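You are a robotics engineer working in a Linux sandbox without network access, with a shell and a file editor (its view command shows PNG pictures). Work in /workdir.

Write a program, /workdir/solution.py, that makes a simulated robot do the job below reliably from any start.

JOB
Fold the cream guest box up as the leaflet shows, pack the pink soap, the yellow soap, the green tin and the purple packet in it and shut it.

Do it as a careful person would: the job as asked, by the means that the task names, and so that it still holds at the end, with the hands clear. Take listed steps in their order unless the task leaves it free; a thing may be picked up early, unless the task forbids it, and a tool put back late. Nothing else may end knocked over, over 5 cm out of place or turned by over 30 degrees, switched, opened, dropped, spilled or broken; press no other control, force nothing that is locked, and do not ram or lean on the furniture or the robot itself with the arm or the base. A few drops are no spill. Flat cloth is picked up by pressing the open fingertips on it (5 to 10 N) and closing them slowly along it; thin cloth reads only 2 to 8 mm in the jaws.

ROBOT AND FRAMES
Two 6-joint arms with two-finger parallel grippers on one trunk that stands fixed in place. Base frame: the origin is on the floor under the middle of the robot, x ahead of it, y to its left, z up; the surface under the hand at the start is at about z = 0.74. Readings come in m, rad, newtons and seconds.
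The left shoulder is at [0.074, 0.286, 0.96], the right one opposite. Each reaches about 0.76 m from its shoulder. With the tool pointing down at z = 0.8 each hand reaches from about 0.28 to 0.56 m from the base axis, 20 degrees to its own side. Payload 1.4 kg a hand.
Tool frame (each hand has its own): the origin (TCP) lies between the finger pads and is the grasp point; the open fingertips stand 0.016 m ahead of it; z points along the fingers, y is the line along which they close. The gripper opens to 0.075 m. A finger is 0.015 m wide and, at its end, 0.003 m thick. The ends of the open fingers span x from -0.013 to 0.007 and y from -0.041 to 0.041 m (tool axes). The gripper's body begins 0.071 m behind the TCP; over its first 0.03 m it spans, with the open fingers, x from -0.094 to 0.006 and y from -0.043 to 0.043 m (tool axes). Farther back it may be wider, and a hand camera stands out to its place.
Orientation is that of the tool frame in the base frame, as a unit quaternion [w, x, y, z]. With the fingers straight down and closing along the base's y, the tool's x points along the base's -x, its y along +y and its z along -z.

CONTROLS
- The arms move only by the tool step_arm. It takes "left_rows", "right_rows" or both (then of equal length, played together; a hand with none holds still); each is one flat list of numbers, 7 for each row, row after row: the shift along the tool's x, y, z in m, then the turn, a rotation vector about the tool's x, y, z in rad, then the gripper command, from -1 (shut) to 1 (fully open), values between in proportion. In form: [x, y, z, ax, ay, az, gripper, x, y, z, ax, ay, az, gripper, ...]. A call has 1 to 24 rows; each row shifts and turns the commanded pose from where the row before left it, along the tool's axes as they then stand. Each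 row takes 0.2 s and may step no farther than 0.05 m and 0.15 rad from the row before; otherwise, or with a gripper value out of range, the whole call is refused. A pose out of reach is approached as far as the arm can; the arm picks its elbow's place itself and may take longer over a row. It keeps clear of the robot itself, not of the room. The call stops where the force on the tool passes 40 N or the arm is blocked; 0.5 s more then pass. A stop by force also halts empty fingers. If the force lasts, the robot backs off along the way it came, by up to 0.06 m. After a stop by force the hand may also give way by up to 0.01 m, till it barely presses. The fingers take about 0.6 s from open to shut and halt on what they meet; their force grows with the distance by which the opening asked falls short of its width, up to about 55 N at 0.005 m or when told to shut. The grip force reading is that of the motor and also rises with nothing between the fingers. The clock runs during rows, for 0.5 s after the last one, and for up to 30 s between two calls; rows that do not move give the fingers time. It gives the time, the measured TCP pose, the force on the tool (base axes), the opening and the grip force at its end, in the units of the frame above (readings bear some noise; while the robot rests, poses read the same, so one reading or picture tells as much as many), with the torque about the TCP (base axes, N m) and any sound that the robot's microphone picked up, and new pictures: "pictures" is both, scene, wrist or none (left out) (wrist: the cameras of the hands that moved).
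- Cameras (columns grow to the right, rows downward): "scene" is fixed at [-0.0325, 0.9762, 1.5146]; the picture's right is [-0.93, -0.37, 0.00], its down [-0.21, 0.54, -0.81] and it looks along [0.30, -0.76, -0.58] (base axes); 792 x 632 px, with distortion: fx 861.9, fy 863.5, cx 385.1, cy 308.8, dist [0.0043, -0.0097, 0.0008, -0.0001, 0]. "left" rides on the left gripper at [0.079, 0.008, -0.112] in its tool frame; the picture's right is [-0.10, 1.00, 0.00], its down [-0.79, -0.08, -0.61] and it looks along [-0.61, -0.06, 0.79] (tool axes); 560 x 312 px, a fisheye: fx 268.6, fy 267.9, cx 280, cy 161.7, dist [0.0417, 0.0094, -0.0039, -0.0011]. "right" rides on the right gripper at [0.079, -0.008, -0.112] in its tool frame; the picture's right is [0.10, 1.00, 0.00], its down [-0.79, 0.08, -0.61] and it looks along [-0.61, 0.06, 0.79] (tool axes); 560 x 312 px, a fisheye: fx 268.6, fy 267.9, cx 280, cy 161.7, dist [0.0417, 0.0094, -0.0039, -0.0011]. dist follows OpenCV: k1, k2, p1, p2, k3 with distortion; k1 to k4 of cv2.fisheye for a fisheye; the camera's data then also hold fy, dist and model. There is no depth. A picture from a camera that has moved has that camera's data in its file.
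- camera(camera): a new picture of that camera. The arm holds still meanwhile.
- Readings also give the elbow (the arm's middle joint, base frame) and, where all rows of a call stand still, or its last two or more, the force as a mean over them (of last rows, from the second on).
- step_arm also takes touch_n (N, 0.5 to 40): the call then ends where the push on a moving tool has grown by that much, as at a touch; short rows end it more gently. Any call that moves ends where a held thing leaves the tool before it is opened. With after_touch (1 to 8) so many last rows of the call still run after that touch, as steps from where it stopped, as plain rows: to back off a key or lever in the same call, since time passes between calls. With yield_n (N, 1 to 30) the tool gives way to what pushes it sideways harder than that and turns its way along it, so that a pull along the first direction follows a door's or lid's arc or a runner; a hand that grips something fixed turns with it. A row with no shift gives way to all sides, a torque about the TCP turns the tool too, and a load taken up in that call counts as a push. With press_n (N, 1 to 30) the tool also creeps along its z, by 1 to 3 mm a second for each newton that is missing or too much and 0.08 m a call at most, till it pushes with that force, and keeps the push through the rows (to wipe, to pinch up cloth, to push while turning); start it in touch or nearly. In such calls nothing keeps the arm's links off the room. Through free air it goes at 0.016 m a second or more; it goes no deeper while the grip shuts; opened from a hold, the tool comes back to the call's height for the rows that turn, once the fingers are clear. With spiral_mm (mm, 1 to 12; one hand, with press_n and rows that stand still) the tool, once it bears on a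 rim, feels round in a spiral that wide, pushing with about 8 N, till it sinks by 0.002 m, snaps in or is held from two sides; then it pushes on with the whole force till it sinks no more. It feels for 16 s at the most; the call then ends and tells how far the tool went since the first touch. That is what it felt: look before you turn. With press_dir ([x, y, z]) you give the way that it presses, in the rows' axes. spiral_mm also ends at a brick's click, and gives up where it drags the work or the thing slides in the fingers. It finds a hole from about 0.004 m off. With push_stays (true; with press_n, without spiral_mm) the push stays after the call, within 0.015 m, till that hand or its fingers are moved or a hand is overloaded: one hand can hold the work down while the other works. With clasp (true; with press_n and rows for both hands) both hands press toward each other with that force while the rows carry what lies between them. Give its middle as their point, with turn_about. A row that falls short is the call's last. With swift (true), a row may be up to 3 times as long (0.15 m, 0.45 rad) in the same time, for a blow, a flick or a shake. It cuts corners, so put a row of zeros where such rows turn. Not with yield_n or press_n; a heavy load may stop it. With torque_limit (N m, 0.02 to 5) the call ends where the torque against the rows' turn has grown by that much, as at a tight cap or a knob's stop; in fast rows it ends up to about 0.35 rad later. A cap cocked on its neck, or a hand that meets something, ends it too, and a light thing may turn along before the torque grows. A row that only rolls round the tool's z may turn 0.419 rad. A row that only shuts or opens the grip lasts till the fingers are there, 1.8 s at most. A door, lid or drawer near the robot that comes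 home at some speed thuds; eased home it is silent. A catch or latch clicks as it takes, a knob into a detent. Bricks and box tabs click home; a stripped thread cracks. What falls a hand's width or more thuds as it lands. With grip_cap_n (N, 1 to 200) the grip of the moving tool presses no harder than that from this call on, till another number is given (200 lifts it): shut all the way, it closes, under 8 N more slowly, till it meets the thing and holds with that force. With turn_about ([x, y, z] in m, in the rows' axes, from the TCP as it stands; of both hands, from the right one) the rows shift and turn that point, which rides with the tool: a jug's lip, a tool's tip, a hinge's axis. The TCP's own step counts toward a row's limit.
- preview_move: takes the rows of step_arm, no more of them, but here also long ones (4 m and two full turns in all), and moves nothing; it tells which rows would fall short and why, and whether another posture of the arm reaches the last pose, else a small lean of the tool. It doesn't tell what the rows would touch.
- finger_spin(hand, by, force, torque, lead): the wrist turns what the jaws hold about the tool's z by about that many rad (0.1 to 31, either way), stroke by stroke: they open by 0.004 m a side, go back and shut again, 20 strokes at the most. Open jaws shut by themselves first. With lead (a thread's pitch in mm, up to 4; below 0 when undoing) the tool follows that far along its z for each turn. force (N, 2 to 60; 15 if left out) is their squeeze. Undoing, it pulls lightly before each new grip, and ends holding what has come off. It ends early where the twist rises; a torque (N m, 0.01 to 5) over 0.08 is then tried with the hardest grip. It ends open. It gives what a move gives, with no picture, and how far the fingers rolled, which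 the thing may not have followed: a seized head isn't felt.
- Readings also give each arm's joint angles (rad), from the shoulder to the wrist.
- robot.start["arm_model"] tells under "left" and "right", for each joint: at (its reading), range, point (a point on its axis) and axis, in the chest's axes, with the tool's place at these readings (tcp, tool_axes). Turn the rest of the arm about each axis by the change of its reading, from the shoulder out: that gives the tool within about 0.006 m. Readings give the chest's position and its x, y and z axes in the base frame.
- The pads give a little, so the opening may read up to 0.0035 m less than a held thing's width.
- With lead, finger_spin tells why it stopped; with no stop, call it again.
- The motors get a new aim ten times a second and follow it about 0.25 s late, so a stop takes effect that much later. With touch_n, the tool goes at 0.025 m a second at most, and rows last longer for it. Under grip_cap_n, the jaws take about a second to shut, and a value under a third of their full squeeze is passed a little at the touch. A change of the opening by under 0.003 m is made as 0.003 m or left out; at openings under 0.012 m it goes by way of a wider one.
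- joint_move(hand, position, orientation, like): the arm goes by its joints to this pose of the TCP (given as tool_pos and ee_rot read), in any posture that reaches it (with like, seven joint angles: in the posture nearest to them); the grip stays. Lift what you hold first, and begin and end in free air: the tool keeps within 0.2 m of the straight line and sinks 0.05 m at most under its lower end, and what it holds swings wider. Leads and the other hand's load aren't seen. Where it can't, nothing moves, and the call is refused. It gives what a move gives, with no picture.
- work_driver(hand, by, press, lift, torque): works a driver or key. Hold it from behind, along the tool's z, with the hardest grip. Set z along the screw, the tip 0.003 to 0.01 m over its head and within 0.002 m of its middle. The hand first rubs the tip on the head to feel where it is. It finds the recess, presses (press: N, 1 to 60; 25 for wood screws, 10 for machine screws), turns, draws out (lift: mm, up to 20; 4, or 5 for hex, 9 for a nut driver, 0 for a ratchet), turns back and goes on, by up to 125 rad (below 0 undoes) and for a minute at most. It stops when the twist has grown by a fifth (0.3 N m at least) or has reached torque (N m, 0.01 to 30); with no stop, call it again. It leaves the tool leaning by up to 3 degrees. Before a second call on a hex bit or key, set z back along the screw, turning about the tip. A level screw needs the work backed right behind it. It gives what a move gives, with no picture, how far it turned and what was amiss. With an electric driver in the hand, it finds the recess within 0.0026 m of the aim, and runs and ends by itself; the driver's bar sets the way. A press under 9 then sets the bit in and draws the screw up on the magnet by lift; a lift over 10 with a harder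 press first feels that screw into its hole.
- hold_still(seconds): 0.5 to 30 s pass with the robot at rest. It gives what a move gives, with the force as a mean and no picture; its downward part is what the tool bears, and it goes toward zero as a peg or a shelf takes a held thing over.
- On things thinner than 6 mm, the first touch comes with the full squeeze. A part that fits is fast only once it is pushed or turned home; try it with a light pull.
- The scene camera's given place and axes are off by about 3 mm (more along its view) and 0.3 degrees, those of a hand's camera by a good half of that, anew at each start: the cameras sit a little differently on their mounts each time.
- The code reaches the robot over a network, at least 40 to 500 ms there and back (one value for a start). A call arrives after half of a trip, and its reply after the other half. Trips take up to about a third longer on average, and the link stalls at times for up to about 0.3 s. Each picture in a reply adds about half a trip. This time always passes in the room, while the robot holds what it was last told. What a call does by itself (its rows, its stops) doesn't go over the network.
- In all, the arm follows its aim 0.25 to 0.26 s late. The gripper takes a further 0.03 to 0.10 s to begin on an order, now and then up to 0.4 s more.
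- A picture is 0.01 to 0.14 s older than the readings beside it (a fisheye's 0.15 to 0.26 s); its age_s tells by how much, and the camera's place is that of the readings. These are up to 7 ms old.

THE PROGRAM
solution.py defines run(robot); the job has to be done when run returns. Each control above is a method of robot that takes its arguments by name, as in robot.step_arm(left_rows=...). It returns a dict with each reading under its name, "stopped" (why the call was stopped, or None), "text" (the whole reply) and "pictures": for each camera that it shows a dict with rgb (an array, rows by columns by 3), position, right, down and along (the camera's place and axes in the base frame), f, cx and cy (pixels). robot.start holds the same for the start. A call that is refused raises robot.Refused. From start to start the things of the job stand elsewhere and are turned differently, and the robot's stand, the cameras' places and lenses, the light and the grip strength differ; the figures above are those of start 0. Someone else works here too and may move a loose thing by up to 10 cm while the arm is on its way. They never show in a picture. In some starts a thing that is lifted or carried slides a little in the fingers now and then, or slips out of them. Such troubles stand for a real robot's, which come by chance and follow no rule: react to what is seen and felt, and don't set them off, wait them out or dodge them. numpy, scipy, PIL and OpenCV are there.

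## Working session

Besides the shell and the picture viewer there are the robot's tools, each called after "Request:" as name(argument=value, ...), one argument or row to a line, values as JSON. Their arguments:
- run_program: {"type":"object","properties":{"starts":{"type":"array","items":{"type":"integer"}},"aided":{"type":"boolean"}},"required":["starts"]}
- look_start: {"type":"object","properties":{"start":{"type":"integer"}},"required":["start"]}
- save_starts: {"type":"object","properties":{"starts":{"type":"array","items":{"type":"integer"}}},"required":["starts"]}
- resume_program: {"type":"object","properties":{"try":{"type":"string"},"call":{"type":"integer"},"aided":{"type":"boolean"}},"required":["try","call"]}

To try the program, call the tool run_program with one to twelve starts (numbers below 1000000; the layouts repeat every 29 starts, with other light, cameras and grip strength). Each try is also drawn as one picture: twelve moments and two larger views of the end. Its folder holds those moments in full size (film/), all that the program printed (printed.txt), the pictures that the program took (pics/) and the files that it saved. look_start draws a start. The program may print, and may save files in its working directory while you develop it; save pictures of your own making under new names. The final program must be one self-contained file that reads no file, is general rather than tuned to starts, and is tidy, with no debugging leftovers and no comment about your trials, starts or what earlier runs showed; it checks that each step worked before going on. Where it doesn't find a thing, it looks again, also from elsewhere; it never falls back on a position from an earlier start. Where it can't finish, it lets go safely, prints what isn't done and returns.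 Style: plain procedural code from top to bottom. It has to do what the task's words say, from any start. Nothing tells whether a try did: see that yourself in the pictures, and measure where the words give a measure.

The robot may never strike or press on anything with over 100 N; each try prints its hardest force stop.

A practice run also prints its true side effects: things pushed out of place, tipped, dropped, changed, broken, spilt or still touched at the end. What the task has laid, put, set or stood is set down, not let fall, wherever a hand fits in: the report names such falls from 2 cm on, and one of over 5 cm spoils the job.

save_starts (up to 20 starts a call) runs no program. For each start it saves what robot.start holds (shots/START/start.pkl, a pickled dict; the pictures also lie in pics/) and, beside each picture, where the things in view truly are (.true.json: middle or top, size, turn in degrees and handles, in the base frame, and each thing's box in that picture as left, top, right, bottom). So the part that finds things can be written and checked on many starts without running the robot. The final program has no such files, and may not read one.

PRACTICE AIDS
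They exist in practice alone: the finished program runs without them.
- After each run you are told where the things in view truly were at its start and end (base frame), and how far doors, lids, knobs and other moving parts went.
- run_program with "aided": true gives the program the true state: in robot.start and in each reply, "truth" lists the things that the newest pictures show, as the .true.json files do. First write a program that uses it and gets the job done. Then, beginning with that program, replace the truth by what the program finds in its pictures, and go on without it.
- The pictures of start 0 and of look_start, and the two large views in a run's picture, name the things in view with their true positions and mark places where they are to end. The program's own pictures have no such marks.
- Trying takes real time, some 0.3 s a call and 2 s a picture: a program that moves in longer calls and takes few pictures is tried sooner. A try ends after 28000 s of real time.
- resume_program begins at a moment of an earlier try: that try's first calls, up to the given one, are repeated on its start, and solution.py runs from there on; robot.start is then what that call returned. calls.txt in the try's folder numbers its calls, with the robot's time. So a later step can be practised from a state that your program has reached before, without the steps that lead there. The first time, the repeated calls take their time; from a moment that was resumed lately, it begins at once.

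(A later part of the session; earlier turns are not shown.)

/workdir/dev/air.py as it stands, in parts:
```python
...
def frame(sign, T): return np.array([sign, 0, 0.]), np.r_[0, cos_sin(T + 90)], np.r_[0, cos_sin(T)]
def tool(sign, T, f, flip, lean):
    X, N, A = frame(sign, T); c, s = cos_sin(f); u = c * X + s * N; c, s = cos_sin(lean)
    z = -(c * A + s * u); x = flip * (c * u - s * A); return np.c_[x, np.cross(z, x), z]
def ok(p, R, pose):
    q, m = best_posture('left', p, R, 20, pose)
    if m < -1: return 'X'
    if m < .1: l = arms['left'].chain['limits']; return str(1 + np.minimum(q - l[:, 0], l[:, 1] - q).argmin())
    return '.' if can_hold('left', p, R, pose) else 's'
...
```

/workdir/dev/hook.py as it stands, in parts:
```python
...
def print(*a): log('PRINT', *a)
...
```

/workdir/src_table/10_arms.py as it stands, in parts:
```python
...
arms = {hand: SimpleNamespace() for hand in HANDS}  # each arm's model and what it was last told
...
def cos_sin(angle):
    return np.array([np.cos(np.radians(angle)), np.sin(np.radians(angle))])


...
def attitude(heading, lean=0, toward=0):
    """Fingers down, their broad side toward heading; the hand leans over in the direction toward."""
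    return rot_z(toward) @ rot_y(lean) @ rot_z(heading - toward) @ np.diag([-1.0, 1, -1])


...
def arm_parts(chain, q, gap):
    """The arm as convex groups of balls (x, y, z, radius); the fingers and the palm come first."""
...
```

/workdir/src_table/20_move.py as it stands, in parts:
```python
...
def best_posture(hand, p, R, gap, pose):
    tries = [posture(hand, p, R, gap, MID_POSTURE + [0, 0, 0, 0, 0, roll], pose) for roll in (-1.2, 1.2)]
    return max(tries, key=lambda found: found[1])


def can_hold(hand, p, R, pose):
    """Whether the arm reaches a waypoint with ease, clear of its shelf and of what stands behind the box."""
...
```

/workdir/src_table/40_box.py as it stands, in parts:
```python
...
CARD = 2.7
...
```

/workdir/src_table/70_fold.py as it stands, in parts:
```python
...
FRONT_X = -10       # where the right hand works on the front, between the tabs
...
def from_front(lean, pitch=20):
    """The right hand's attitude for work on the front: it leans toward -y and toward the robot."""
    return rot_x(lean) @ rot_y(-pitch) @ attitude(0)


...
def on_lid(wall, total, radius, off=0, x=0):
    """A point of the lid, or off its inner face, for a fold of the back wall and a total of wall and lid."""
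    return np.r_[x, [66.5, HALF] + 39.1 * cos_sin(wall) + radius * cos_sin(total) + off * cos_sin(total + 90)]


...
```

```bash
cd /workdir && export OMP_NUM_THREADS=1 OPENBLAS_NUM_THREADS=1 && for d in runs/078_start18* runs/078_start19[013]; do grep -E 'raise_bac' $d/log.txt | grep -o -E '(BW|LID)=[-0-9]+' | tr '\n' ' '; echo; done; cat > dev/air2.py <<'E'
__name__ = 'x'; exec(open('/workdir/dev/air.py').read())
W, T = 44, 54
def row(sign, flip, lean, pose, W=W, T=T):
    X, N, A = frame(sign, T)
    return ''.join(ok(on_lid(W, T, 88, x=82.1 * sign) + 17 * (cos_sin(f) @ [X, N]), tool(sign, T, f, flip, lean), np.array(pose, float)) for f in range(0, 161, 10))
for yaw in (35, 50, 65):
    for lean in (25, 35): print('R', yaw, lean, *[row(1, -1, lean, (x, y, yaw)) for x, y in ((350, 145), (375, 145), (400, 195), (375, 90))], row(1, -1, lean, (375, 145, yaw), 70, 80))
for yaw in (-15, 0, 15):
    for flip, lean in ((1, 30), (-1, 25), (-1, 35)): print('L', yaw, flip, lean, *[row(-1, flip, lean, (x, y, yaw)) for x, y in ((350, 145), (375, 145), (400, 195), (375, 90))], row(-1, flip, lean, (375, 145, yaw), 70, 80))
for pitch in (10, 20):
    print('flap', pitch, *[''.join(ok(on_lid(W, T, 123) + 10 * np.r_[0, cos_sin(T + f)], from_front(T + f - 90, pitch), np.array(pose, float)) for f in range(0, 121, 10)) for pose in ((350, 145, 0), (375, 145, 0), (400, 195, 0))])
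E
python3 dev/air2.py; grep -h PLAN runs/07[68]_*/log.txt | awk '{print $NF}' | sort | uniq -c | tr '\n' ' '
```

```text
LID=3 BW=91 LID=17 LID=26 BW=48 
BW=91 LID=18 LID=25 BW=48 
LID=4 BW=91 LID=18 LID=26 BW=48 
LID=9 BW=89 LID=27 BW=91 BW=48 
LID=6 BW=89 LID=22 BW=91 LID=25 BW=48 
[[-148.  -88.    2.  -88.    2. -118.]
 [ 173.  118.  175.   88.  178.  118.]]
R 35 25 ................. ................. ................6 ................. .444444..........
R 35 35 ................3 444.............. 44444...........6 ................. 4444444444.......
R 50 25 ................. ................. ................. ................. .................
R 50 35 ................. ................. ................. ................. .444444444.......
R 65 25 ................. ................. ................. ................. .................
R 65 35 ................s ................. ................. ................. ......444........
L -15 1 30 ...............66 ...............66 ..............444 ..............666 ............66666
L -15 -1 25 666X6666........4 666X6666........4 666666666.....444 6666666.........4 6X6666...........
L -15 -1 35 66666666.......44 66666666.......44 666X66666.....444 6X6666.........44 6X666.........444
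L 0 1 30 ..............666 ..............666 ...............66 ............66666 .........66666666
L 0 -1 25 666666........... 666666........... 66666666........4 X666............. 666..............
L 0 -1 35 66666s........... 6X666...........4 66X6666........44 6663s............ 666ss.........444
L 15 1 30 33ss.......666666 3..........666666 .............6666 33.......66666666 .......66666666XX
L 15 -1 25 X633ss........... 6633............. 66666............ 333s............. 6ss..............
L 15 -1 35 3233ss........... 2233s............ X663s............ 333ss............ sssss............
flap 10 ...........44 ...........44 ............4
flap 20 ............4 ............4 ............5
      1 350,160,0      22 370,145,0       2 370,175,0       2 370,180,0       6 375,145,0       1 380,145,0       2 380,150,0       4 380,195,0       2 385,145,0 
```

```bash
cd /workdir && export OMP_NUM_THREADS=1 OPENBLAS_NUM_THREADS=1 && cat > dev/air3.py <<'E'
__name__ = 'x'; exec(open('/workdir/dev/air.py').read())
def balls(h, p, R, pose): return np.vstack(arm_parts(arms[h].chain, best_posture(h, p, R, 0, pose)[0], 0))
def gap(a, b): return (np.linalg.norm(a[:, None, :3] - b[:, :3], axis=-1) - a[:, None, 3] - b[:, 3]).min()
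for pin_p in ((10, 22, CARD), (10, 0, CARD)):
    for sign, flip, lean, yaw in ((1, -1, 28, 45), (-1, 1, 30, 0), (-1, -1, 28, 0)):
        pose = np.array([372., 145, yaw]); R = attitude(-25 - yaw, 38, -110 - yaw); b = balls('right', pin_p, R, pose); X, N, A = frame(sign, 56)
        print(sign, flip, can_hold('right', pin_p, R, pose), [round(gap(balls('left', on_lid(46, 56, 88, x=82.1 * sign) + 17 * (cos_sin(f) @ [X, N]), tool(sign, 56, f, flip, lean), pose), b)) for f in range(0, 161, 20)])
    pose = np.array([372., 145, 0]); b = balls('right', pin_p, attitude(-25, 38, -110), pose)
    for W, T in ((46, 56), (38, 46)):
        for x in (0, 40): print('flap', T, x, [round(gap(balls('left', on_lid(W, T, 123, x=x) + 10 * np.r_[0, cos_sin(T + f)], from_front(T + f - 90, 15), pose), b)) for f in range(70, 121, 10)])
print('ref front', gap(balls('left', (-24, 24, CARD), attitude(0, 27, 90), pose), balls('right', (FRONT_X, -62, 12), from_front(0), pose)))
E
python3 dev/air3.py | tail -n +3; cat dev/x7.py; cat dev/ed.py; sed -n 1,60p dev/dry2.py | cut -c1-260
```

```text
1 -1 True [172, 168, 162, 149, 113, 93, 88, 65, 59]
-1 1 True [146, 140, 135, 132, 127, 124, 110, 122, 142]
-1 -1 True [146, 137, 113, 89, 78, 80, 94, 96, 113]
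flap 56 0 [78, 35, -10, -49, -60, -58]
flap 56 40 [87, 48, 8, -25, -29, -50]
flap 46 0 [122, 83, 41, -1, -28, -42]
flap 46 40 [125, 93, 53, 16, -10, -16]
1 -1 True [190, 185, 179, 165, 131, 114, 95, 75, 73]
-1 1 True [168, 162, 157, 153, 139, 142, 131, 145, 164]
-1 -1 True [168, 157, 130, 105, 95, 96, 111, 115, 134]
flap 56 0 [93, 50, 7, -26, -41, -49]
flap 56 40 [102, 61, 21, -11, -19, -37]
flap 46 0 [143, 101, 59, 20, -5, -23]
flap 46 40 [147, 110, 70, 33, 8, -1]
ref front 45.598398182158206
def main():
    if job.robot.start['time_s'] > 1100:
        restore('076_start183', 'pack_things'); room.work_place = np.array([375., 78, 0]); box.pose = np.array([372., 82, -3])
        for h in HANDS:
            arms[h].pinning = None; arms[h].finger = 0; arms[h].squeeze = False; set_command(h, read_pose(h)); start_afresh(h)
        look('right'); room.things['green tin'] = np.array([446., -279, 25])
        carefully('right', lay_flat, 'green tin')
        for name in list(THINGS)[2:]: attempt(pack_thing, name)
    else:
        auto_restore(); attempt(fold_front)
        for sign in SIDE: attempt(fold_wing, sign)
        attempt(fold_lid); pack_things()
    attempt(shut_lid); print('done'); clear_hands()
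def sub(f,*pairs):
    f='/workdir/'+(f if '/' in f else 'src/'+f+'.py'); s=open(f).read()
    for a,b in pairs:
        assert s.count(a)==1,(f,a,s.count(a)); s=s.replace(a,b)
    open(f,'w').write(s)
def redef(f,name,text):
    import re
    f='/workdir/'+(f if '/' in f else 'src/'+f+'.py'); s=open(f).read(); i=s.index('\ndef '+name+'(')+1; m=re.compile(r'\n\n\n(?=\S)|\n*\Z').search(s,i)
    open(f,'w').write(s[:i]+text.strip('\n')+s[m.start():] if text else s[:i-3]+s[m.start():])
"""dry run of solution.py without physics: python3 dev/dry2.py start [edge far workx worky]"""
import sys,os; sys.path.insert(0,'/workdir/dev')
from vis0 import start,truth
import builtins
exec(compile(open('/workdir/solution.py').read(),'solution.py','exec'))
say=builtins.print; n=int(sys.argv[1]); A=[float(x) for x in sys.argv[2:]]; TR=truth(n); WORST={}
def log(*a):
    if a[0] in('ERR','PRINT','PLAN','END'): say(round(job.reading['time_s']),*a)
class Fake:
    def __init__(s):
        s.start=start(n); s.r=dict(s.start,text='',stopped=None); s.c=None
    def step_arm(s,**kw):
        rows={h:np.reshape(kw[h+'_rows'],(-1,7)) for h in HANDS if h+'_rows' in kw}; k=len(list(rows.values())[0])
        if s.c is None: s.c={h:read_pose(h) for h in HANDS}; s.q={h:np.array(s.r[h+'_joint angles'])[JOINTS] for h in HANDS}; s.g={h:75 for h in HANDS}
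        f=sys._getframe(1); names=[]
        while f: names.append(f.f_code.co_name); f=f.f_back
        names=[x for x in names if x not in('call','play_rows','move_together','move','carefully','g')]; tag='<'.join(names[:3])
        for i in range(k):
            jm=9
            for h in rows:
                r=rows[h][i]; p,R=s.c[h]; s.c[h]=(p+R@r[:3]*1e3,R@rotation(r[3:6])); s.q[h],m=inverse(arms[h].nominal,*s.c[h],s.q[h]); s.g[h]=(r[6]+1)*37.5
                if m<jm: jm=m; lim=arms[h].nominal['limits']; jn=h[0]+str(np.minimum(s.q[h]-lim[:,0],lim[:,1]-s.q[h]).argmin()+1)
            if i%2 and i<k-1: continue
            a,b=[np.vstack(arm_parts(arms[h].nominal,s.q[h],s.g[h])) for h in HANDS]
            ap=(np.linalg.norm(a[:,None,:3]-b[None,:,:3],axis=2)-a[:,None,3]-b[None,:,3]).min()
            for key,v,lo in (('apart',ap,8),('shelf',min(shelf_clearance((a if h=='left' else b)[:-2]) for h in rows),12),('joint '+jn,np.degrees(jm),3.5)):
                if v<lo: WORST[tag,key]=min(WORST.get((tag,key),99),round(v))
        for h in HANDS:
            p,R=forward(arms[h].nominal,arms[h].q-arms[h].give)[:2]; s.r[h+'_tool_pos']=(p+TABLE)/1e3; s.r[h+'_ee_rot']=np.roll(Rotation.from_matrix(R).as_quat(),1); s.r[h+'_joint angles']=np.insert(arms[h].q,2,0); s.r[h+'_gripper_width']=max(s.g[h],HELD[0] if
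        s.r['time_s']+=k*.2+.8; return dict(s.r)
    def hold_still(s,seconds): s.r['time_s']+=seconds; return dict(s.r)
    def camera(s,camera): return s.start
HELD=[2]
def find_blank(): b=TR['cream guest box']; box.pose=np.r_[np.array(b['centre'][:2])*1e3,b['yaw']]
def take_view(c): return {}
def match_blank(v): return dict(p=0,R=0)
def refine_box(*a): return 0,0,100,90
def fit_arm(h,s): D['n'+h]=len(s); return 0
def survey_table():
    room.near_edge,fs=A[:2] if A else (200,620); room.far_side=np.where(CELL_Y>30,fs+.14*np.maximum(CELL_Y-110,0),796); room.clearance=np.full(CELLS.shape[:2],99.); say('cal',D['nleft'],D['nright'])
    for h in HANDS: step_aside(h)
if len(A)>2:
    def choose_work_place(): room.work_place=np.array([A[2],A[3],A[4] if len(A)>4 else 0])
def look(h,*loose,**k): D['n']+=1
def mark(n): pass
_carefully=carefully
def carefully(h,step,*a):
    r=_carefully(h,step,*a); k=step.__name__
    if k in('pinch_up','turn_up','overbend'): box.folds[a[0].name]=dict(pinch_up=16,turn_up=55,overbend=87)[k]
    if k=='twist_ear': box.folds[ear_name(*a[:2])]=85
    if k=='raise_front': box.folds.update(zip(LOCKED_FRONT,(35,36,5)))
    if k=='lock_front': box.folds.update(zip(LOCKED_FRONT,(50,45,60)) if box.folds['front wall']<45 else LOCKED_FRONT)
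    if k=='lock_front' and box.folds['front wall']>80: job.clicks=1
    if k=='lift_lid': box.folds['back wall']=21
    if k=='raise_back_wall': box.folds.update({'back wall':48,'lid':13})
    if k=='lower_lid': box.folds.update({'back wall':88,'lid':67})
    if k=='tuck_flap': box.folds.update({'back wall':88,'lid':92,'lid flap':88})
    return r
_free_lean=free_lean; LE=[]
def free_lean(flap,p,w,pose):
```

```bash
cd /workdir && ls && wc -l src/*.py && diff -rq src src_table; cmp solution.py dev/banked_079.py && echo banked; ls runs | tail -3
```

```text
dev
pics
runs
shots
solution.py
src
src_079
src_table
start0
v
   149 src/10_arms.py
   287 src/20_move.py
   150 src/30_see.py
   272 src/40_box.py
   115 src/50_cal.py
   269 src/60_flaps.py
   210 src/65_place.py
   315 src/70_fold.py
   317 src/80_pack.py
   125 src/85_shut.py
    63 src/90_run.py
  2272 total
banked
079_start212
079_start213
079_start214
```

```bash
cd /workdir && cat src/70_fold.py src/90_run.py
```

```text
# ---------------------------------------------------------------------------------- sides and ears

def pin_front(sign, near_enough):
    """Hold the flat front down with the right hand, away from the side that the left hand works on."""
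    if sign < 0:
        hold_down('right', (70, -138, CARD), attitude(15, 48, -85), 14, near_enough)
    else:
        hold_down('right', (-28, -138, CARD), attitude(-15, 45, -105), 14, near_enough)


def fold_side(sign):
    pin_front(sign, 14)
    stand_up(side_flap(sign))
    set_upright(side_flap(sign), (84.5, 95), SIDE_STAGES, 14)


def twist_ear(sign, end, top):
    """Grip an ear from above and swing it inward about its upright hinge."""
    def held(fold, flip, above=0, off=0):
        along = np.array([-sign, end, 0]) * np.r_[cos_sin(fold)[::-1], 0]
        inward = np.array([-sign, -end, 0]) * np.r_[cos_sin(fold), 0]
        p = np.array([86.5 * sign, 63 * end, 21.5 + 1.5 * flip + above]) + (39 + 3 * flip - 2 * end) * along
        return to(p - off * inward, np.c_[flip * along, np.cross([0, 0, -1], flip * along), [0, 0, -1]])

    def ease(flip):
        way = [held(fold, flip) for fold in np.linspace(start, top, 7)]
        q, least = best_posture('left', way[0]['p'], way[0]['R'], 10, box.pose)
        for point in way:
            q, margin = posture('left', point['p'], point['R'], 10, q, box.pose)
            least = min(least, margin)
        return least

    arms['left'].finger = 0
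    name = ear_name(sign, end)
    start = max(8, box.folds[name])
    splay = 38 * cos_sin(box.folds[SIDE[sign] + ' side'])[0] * cos_sin(start)[0] + 0.6 * (start - box.folds[name])
    flip = max((-1, 1), key=ease)
    travel('left', **held(start, flip, 46, splay / 2), gap=abs(splay) + 24)
    move('left', held(start, flip, 31, splay / 2), WAIT, held(start, flip, off=splay / 2), WAIT,
         {**held(start, flip), **to(gap=8)}, WAIT, to(gap=0), WAIT, WAIT, WAIT, speed=12)
    check_grip('left', name)
    move('left', *[held(fold, flip) for fold in np.linspace(start, top, 11)[1:]], WAIT)
    hold_still(10)
    move('left', *[held(fold, flip) for fold in np.linspace(top, 85, 5)[1:]], to(gap=18), WAIT, WAIT,
         held(85, flip, 50))


def ear_name(sign, end):
    return SIDE[sign] + (' front ear' if end < 0 else ' back ear')


def look_at_ears(sign, *choices):
    look_from('left', (50 * sign - 10, 0, 100), attitude(0), *choices)


def fold_ear(sign, end):
    name = ear_name(sign, end)
    for top in (147, 152, 156):
        check_pin()
        carefully('left', twist_ear, sign, end, top)
        look_at_ears(sign, any_fold(name, -40, 130))
        if box.folds[name] > 77:
            return
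    raise RuntimeError(f'the {name} does not stay in')


def fold_ears(sign):
    folds = {end: box.folds[ear_name(sign, end)] for end in (-sign, sign)}
    pin_front(sign, 28)
    look_at_ears(sign, *[any_fold(ear_name(sign, end), -50, 30 if fold == 0 else 110) for end, fold in folds.items()])
    for end in folds:
        if box.folds[ear_name(sign, end)] <= 77:
            fold_ear(sign, end)


# ---------------------------------------------------------------------------------- the front wall

FRONT_X = -10       # where the right hand works on the front, between the tabs
FRONT_VIEW = (-45, -126, 125), attitude(43, 30, 223)
LOCKED_FRONT = {'front wall': 89.0, 'wall top': 88.0, 'inner wall': 91.0}
FRONT_STATES = [LOCKED_FRONT] + [{'front wall': float(wall), 'wall top': min(0.9 * rest, 26 + 0.2 * rest),
                                  'inner wall': max(0.1 * rest, 0.8 * rest - 26)}
                                 for wall in range(0, 58, 3) for rest in range(wall // 3, 70 + wall, 4)]


def from_front(lean, pitch=20):
    """The right hand's attitude for work on the front: it leans toward -y and toward the robot."""
    return rot_x(lean) @ rot_y(-pitch) @ attitude(0)


def on_inner_wall(wall, top, inner, radius, off=0):
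    """A point of the inner wall for these folds of front wall, wall top and inner wall."""
    total = wall + top + inner
    y, z = ([66.5, HALF] + 39.1 * cos_sin(wall) + 6.8 * cos_sin(wall + top) + radius * cos_sin(total)
            + off * cos_sin(total - 90))
    return np.array([0, -y, z])


def lift_front_edge():
    for _ in range(6):
        look_at_flap(FRONT_FLAP, -4, 50)
        if box.folds['wall top'] + box.folds['inner wall'] > 8:
            return
        carefully('left', pinch_up, FRONT_FLAP)
        box.folds['inner wall'] = 3.0
    raise RuntimeError('the front edge did not come up')


def raise_front():
    """Grip the inner wall, crease the wall top, and draw the front wall up behind it."""
    def rolled(total, force):
        return to(on_inner_wall(5, total - 19, 14, radius), from_front(90 - total, pitch), push=(0, force, 0))

    def drawn(wall, total, force):
        return to(on_inner_wall(wall, (total - wall) / 2, (total - wall) / 2, radius), from_front(90 - total, pitch),
                  push=np.r_[0, force * cos_sin(wall)[::-1]])

    flap = flap_of('inner wall', (0, -105.6), -90, 0, FRONT_FLAP.length)
    arms['right'].finger = flap.outer_finger
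    for pitch in (20, 27, 34):      # the arm reaches farther if the hand leans toward it
        if can_hold('right', on_inner_wall(5, 84, 14, 34), from_front(-13, pitch), box.pose):
            break
    radius = scoop('right', flap, box.folds['wall top'] + box.folds['inner wall'], 40, from_front(40, pitch)) - 6.8
    arms['right'].squeeze = True
    move('right', rolled(52, 4), rolled(74, 4), WAIT)
    move('right', rolled(103, 1), WAIT)
    move('right', drawn(5, 100, 0), drawn(17, 96, 6), drawn(30, 94, 6), drawn(50, 92, 5), drawn(70, 90, 4),
         drawn(84, 88, 4), WAIT)
    move('right', drawn(65, 90, 2), drawn(42, 90, 0))
    arms['right'].squeeze = False
    move('right', to(gap=20), WAIT, WAIT, to(on_inner_wall(42, 24, 24, 55)))


def push_front_by_inner_wall(wall, top, inner):
    """Push the front wall upright with the back of the inner finger, so that the inner wall tips over the ears."""
    def pushing(folds, force, off=HALF):
        return to(on_inner_wall(*folds, 32, off) + [FRONT_X, 0, 0], push=np.r_[0, force * cos_sin(sum(folds))[::-1]])

    arms['right'].finger = -FRONT_FLAP.outer_finger
    travel('right', on_inner_wall(wall, top, inner, 55, 12) + [FRONT_X, 0, 0], from_front(32), 42)
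    move('right', pushing((wall, top, inner), 0, off=12))
    move('right', pushing((wall, top, inner), 0), pushing((65, 52, 10), 1), pushing((77, 66, 13), 2.5),
         to((FRONT_X, -33, 44), from_front(30), 44, (0, -0.5, -5.5)), WAIT, speed=10)


def push_front_by_its_face(wall):
    """Where the inner wall is creased already, the outer finger pushes the front up and the inner one it down."""
    def pushing(fold, force, off=HALF):
        y, z = [66.5, HALF] + 24 * cos_sin(fold) + off * cos_sin(fold - 90)
        return to((FRONT_X, -y, z), push=(0, force, 0))

    arms['right'].finger = FRONT_FLAP.outer_finger
    before = pushing(wall, 0, off=12)
    travel('right', before['p'] - 80 * from_front(42)[:, 2], from_front(42), 72)
    move('right', before, pushing(wall, 0), pushing(70, 2), pushing(84, 4), WAIT, speed=12)
    move('right', to(gap=56), to(gap=40), to((FRONT_X, -68, 24), from_front(20), 38), WAIT,
         to((FRONT_X, -68, 21), from_front(0), 32, (0, 2.5, -3)), to((FRONT_X, -68, 12), gap=29), WAIT, speed=5, turn=5)


def press_inner_wall_down():
    """Bear on the inner wall ever harder, till its crease gives and the finger drops to the base."""
    for height in range(37, -20, -7):
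        goal = measured_tip('right')[2] - 5
        if goal < 14:
            return
        inside = np.sqrt(max(0, 32 ** 2 - (43 - goal) ** 2))
        try:
            move('right', to((FRONT_X, inside - 61, height), from_front(np.clip(1.3 * (goal - 22), 0, 30)),
                             inside + 12, (0, -2 - (43 - goal) / 12, -7)))
        except InterruptedError:
            break
    if measured_tip('right')[2] > 24:
        raise InterruptedError('the inner wall did not go down')


def astride(gap, height, force=0):
    """The right fingers on both sides of the front wall, the outer one against it."""
    return to((FRONT_X, max(gap, 9) / 2 - 68, height), from_front(0.35 * max(0, gap - 12)), gap, (0, 0, -force))


def slide_tabs_in():
    """Grip the double wall lightly and slide down it, so that the inner pad takes the inner wall along."""
    move('right', astride(14, 18), WAIT, speed=5)
    arms['right'].squeeze = True
    move('right', astride(9, 18), *[WAIT] * 7, grip_cap_n=11)
    move('right', astride(9, 12, 8), WAIT, speed=3)
    move('right', astride(9, 8, 12), WAIT, WAIT, speed=3)
    arms['right'].squeeze = False
    move('right', to(gap=14, push=(0, 0, -8)), WAIT, WAIT, to(push=NO_PUSH), grip_cap_n=200)


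def press_wall_top():
    travel('right', (FRONT_X, -62, 60), from_front(0), 0)
    move('right', WAIT, to((FRONT_X, -62, 43)), to(push=(0, 1, -18)), WAIT, WAIT, speed=5)
    move('right', to(push=NO_PUSH), to((FRONT_X, -63, 85)), speed=20)


def lock_front():
    """Fold the inner wall down inside, close the fingers on the double wall and get its tabs into the slots."""
    wall, top, inner = (box.folds[name] for name in LOCKED_FRONT)
    if top + inner > 75:
        push_front_by_its_face(wall)
    else:
        push_front_by_inner_wall(wall, top, inner)
        press_inner_wall_down()
    arms['right'].finger = 0
    for gap, height in ((32, 14), (25, 12), (19, 11), (14, 10)):
        move('right', astride(gap, height, 5), WAIT, WAIT)
        if read_gap('right') > gap + 7:
            raise InterruptedError('the double wall did not close')
    for _ in range(2):
        if not job.clicks:
            slide_tabs_in()
    move('right', to(gap=24, push=NO_PUSH), WAIT, WAIT)
    move('right', to((FRONT_X, -63, 62)), speed=20)
    press_wall_top()


def fold_front():
    free_hands()
    bring_to_work_place(22)
    if box.folds['wall top'] + box.folds['inner wall'] <= 8:
        watch_box()
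        lift_front_edge()
        job.clicks = 0
    pin('left', (-24, 24, CARD), attitude(0, 27, 90), 24)
    for _ in range(8):
        look_from('right', *FRONT_VIEW, FRONT_STATES)
        check_pin()
        wall = box.folds['front wall']
        carefully('right', raise_front if wall < 15 else lock_front if wall < 78 else press_wall_top)
        if job.clicks:
            box.folds.update(LOCKED_FRONT)
            box.folds.update({f'{side} {part}': 89.0 for side in SIDE.values() for part in ('side', 'front ear')})
            unpin('left')
            look_from('left', (0, 130, 90), attitude(45))
            return
    raise RuntimeError('the tabs of the front wall did not lock')


# ---------------------------------------------------------------------------------- the lid

def on_lid(wall, total, radius, off=0, x=0):
    """A point of the lid, or off its inner face, for a fold of the back wall and a total of wall and lid."""
    return np.r_[x, [66.5, HALF] + 39.1 * cos_sin(wall) + radius * cos_sin(total) + off * cos_sin(total + 90)]


def lid_push(total, force):
    return np.r_[0, force * cos_sin(total + 90)]


def lid_states(walls, lids):
    return [{'back wall': wall, 'lid': lid} for wall in np.arange(*walls, 5.0) for lid in np.arange(*lids, 1.5)]


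def lift_lid():
    """Lift the lid off the table by a wing, which turns in a light grip."""
    def lifted(wall, force):
        return to(on_lid(wall, wall + 4 * force, 72.4, 12, 82.1), attitude(-90, 6 + 0.2 * wall, -90),
                  push=lid_push(wall, force))

    arms['left'].finger = 0
    x = 82.1 + 15 * cos_sin(box.folds['right lid wing'])[0]
    travel('left', (x, 172, 62), attitude(-90, 6, -90), 28)
    move('left', WAIT, to((x, 178, 12)), to((82.1, 178, 13), gap=8), WAIT, to(gap=0), WAIT, WAIT, WAIT, speed=12)
    check_grip('left', 'right lid wing')
    move('left', *[lifted(wall, 2) for wall in (15, 30, 45, 55)], WAIT, grip_cap_n=15)
    move('left', lifted(42, 0.8), lifted(28, 0), to(gap=20), WAIT, WAIT, to(on_lid(28, 28, 72, 60, 82)),
         grip_cap_n=200)


def raise_back_wall():
    """Push the lid up from behind till the back wall stands, and let the crease set."""
    def pushed(total):
        return to(on_lid(90, total, 98, -HALF, 30) + [0, 4, 0], push=lid_push(total, 2))

    def top_edge(wall, lid):
        return on_lid(wall, wall + lid, 124.5, x=30)

    arms['left'].finger = 0
    wall, lid = box.folds['back wall'], box.folds['lid']
    travel('left', top_edge(wall, lid) + [0, 30, 60], attitude(90, 10, 90), 0)
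    move('left', to(top_edge(wall, lid) + [0, 25, -22]), WAIT)
    move('left', *[to(top_edge(wall + (90 - wall) * s, lid + 8 * s) + [0, 2, -25], push=(0, -min(1.2, 2.4 * s), 0))
                   for s in np.linspace(0, 1, 6)], WAIT, speed=15)
    move('left', pushed(106), WAIT, pushed(116), WAIT, speed=10)
    hold_still(8)
    move('left', *[to(on_lid(fold, fold + 15, 98, x=30), push=NO_PUSH) for fold in (80, 60, 45)],
         to(top_edge(45, 15) + [0, 30, 40]), speed=15)


def pin_base():
    hold_down('right', (10, 22, CARD), attitude(-25, 38, -110), 18, 28)


def fold_wing(sign):
    pin_base()
    stand_up(wing_flap(sign))
    set_upright(wing_flap(sign), (90, 108), WING_STAGES, 10)


def fold_lid():
    pin_base()
    stand_up(LID_FLAP)
    for _ in range(5):
        step = lift_lid if lid_total() < 12 else raise_back_wall
        check_pin()
        carefully('left', step)
        rise('left', 130 if step is lift_lid else 190)
        look('left', lid_states((0, 70), (-4, 32)))
        if lid_total() > 45:
            return
    raise RuntimeError('the back wall did not come up')


# ---------------------------------------------------------------------------------- the job

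def clear_hands():
    for hand in HANDS:
        try:
            if arms[hand].pinning:
                unpin(hand)
            elif arms[hand].push.any() or arms[hand].squeeze or aimed_tip(hand)[0][2] < 50:
                let_go(hand)
            (x, y, _), R = aimed_tip(hand)
            if can_hold(hand, (x, y, 170), R, box.pose):
                rise(hand, 170)
            step_aside(hand)
        except (InterruptedError, job.robot.Refused) as reason:
            print(f'the {hand} hand could not be taken aside: {reason}')


def attempt(stage, *details):
    """Carry out a stage of the job; if it fails, get both hands clear and take it up again."""
    for _ in range(2):
        try:
            return stage(*details)
        except (RuntimeError, InterruptedError) as reason:
            print(f'{stage.__name__} is begun again: {reason}')
            clear_hands()
    return stage(*details)


def fold_box():
    first = attempt(place_blank)
    attempt(stand_up, first)
    signs = sorted(SIDE, key=lambda sign: sign * first.hinge[0], reverse=True)
    for sign in signs:
        attempt(fold_side, sign)
    for sign in signs[::-1]:
        attempt(fold_ears, sign)
    attempt(fold_front)
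    for sign in SIDE:
        attempt(fold_wing, sign)
    attempt(fold_lid)


def pack_things():
    attempt(draw_box_nearer, room.work_place)
    for name in THINGS:
        attempt(pack_thing, name)


def run(robot):
    set_up(robot)
    to_do = ['folding the box', 'packing it', 'shutting it']
    try:
        fold_box()
        to_do.pop(0)
        pack_things()
        to_do.pop(0)
        attempt(shut_lid)
        print('the box is folded, packed and shut')
    except (RuntimeError, InterruptedError, ValueError, robot.Refused) as reason:
        print(f'not done: {", ".join(to_do)} ({reason})')
    clear_hands()
```

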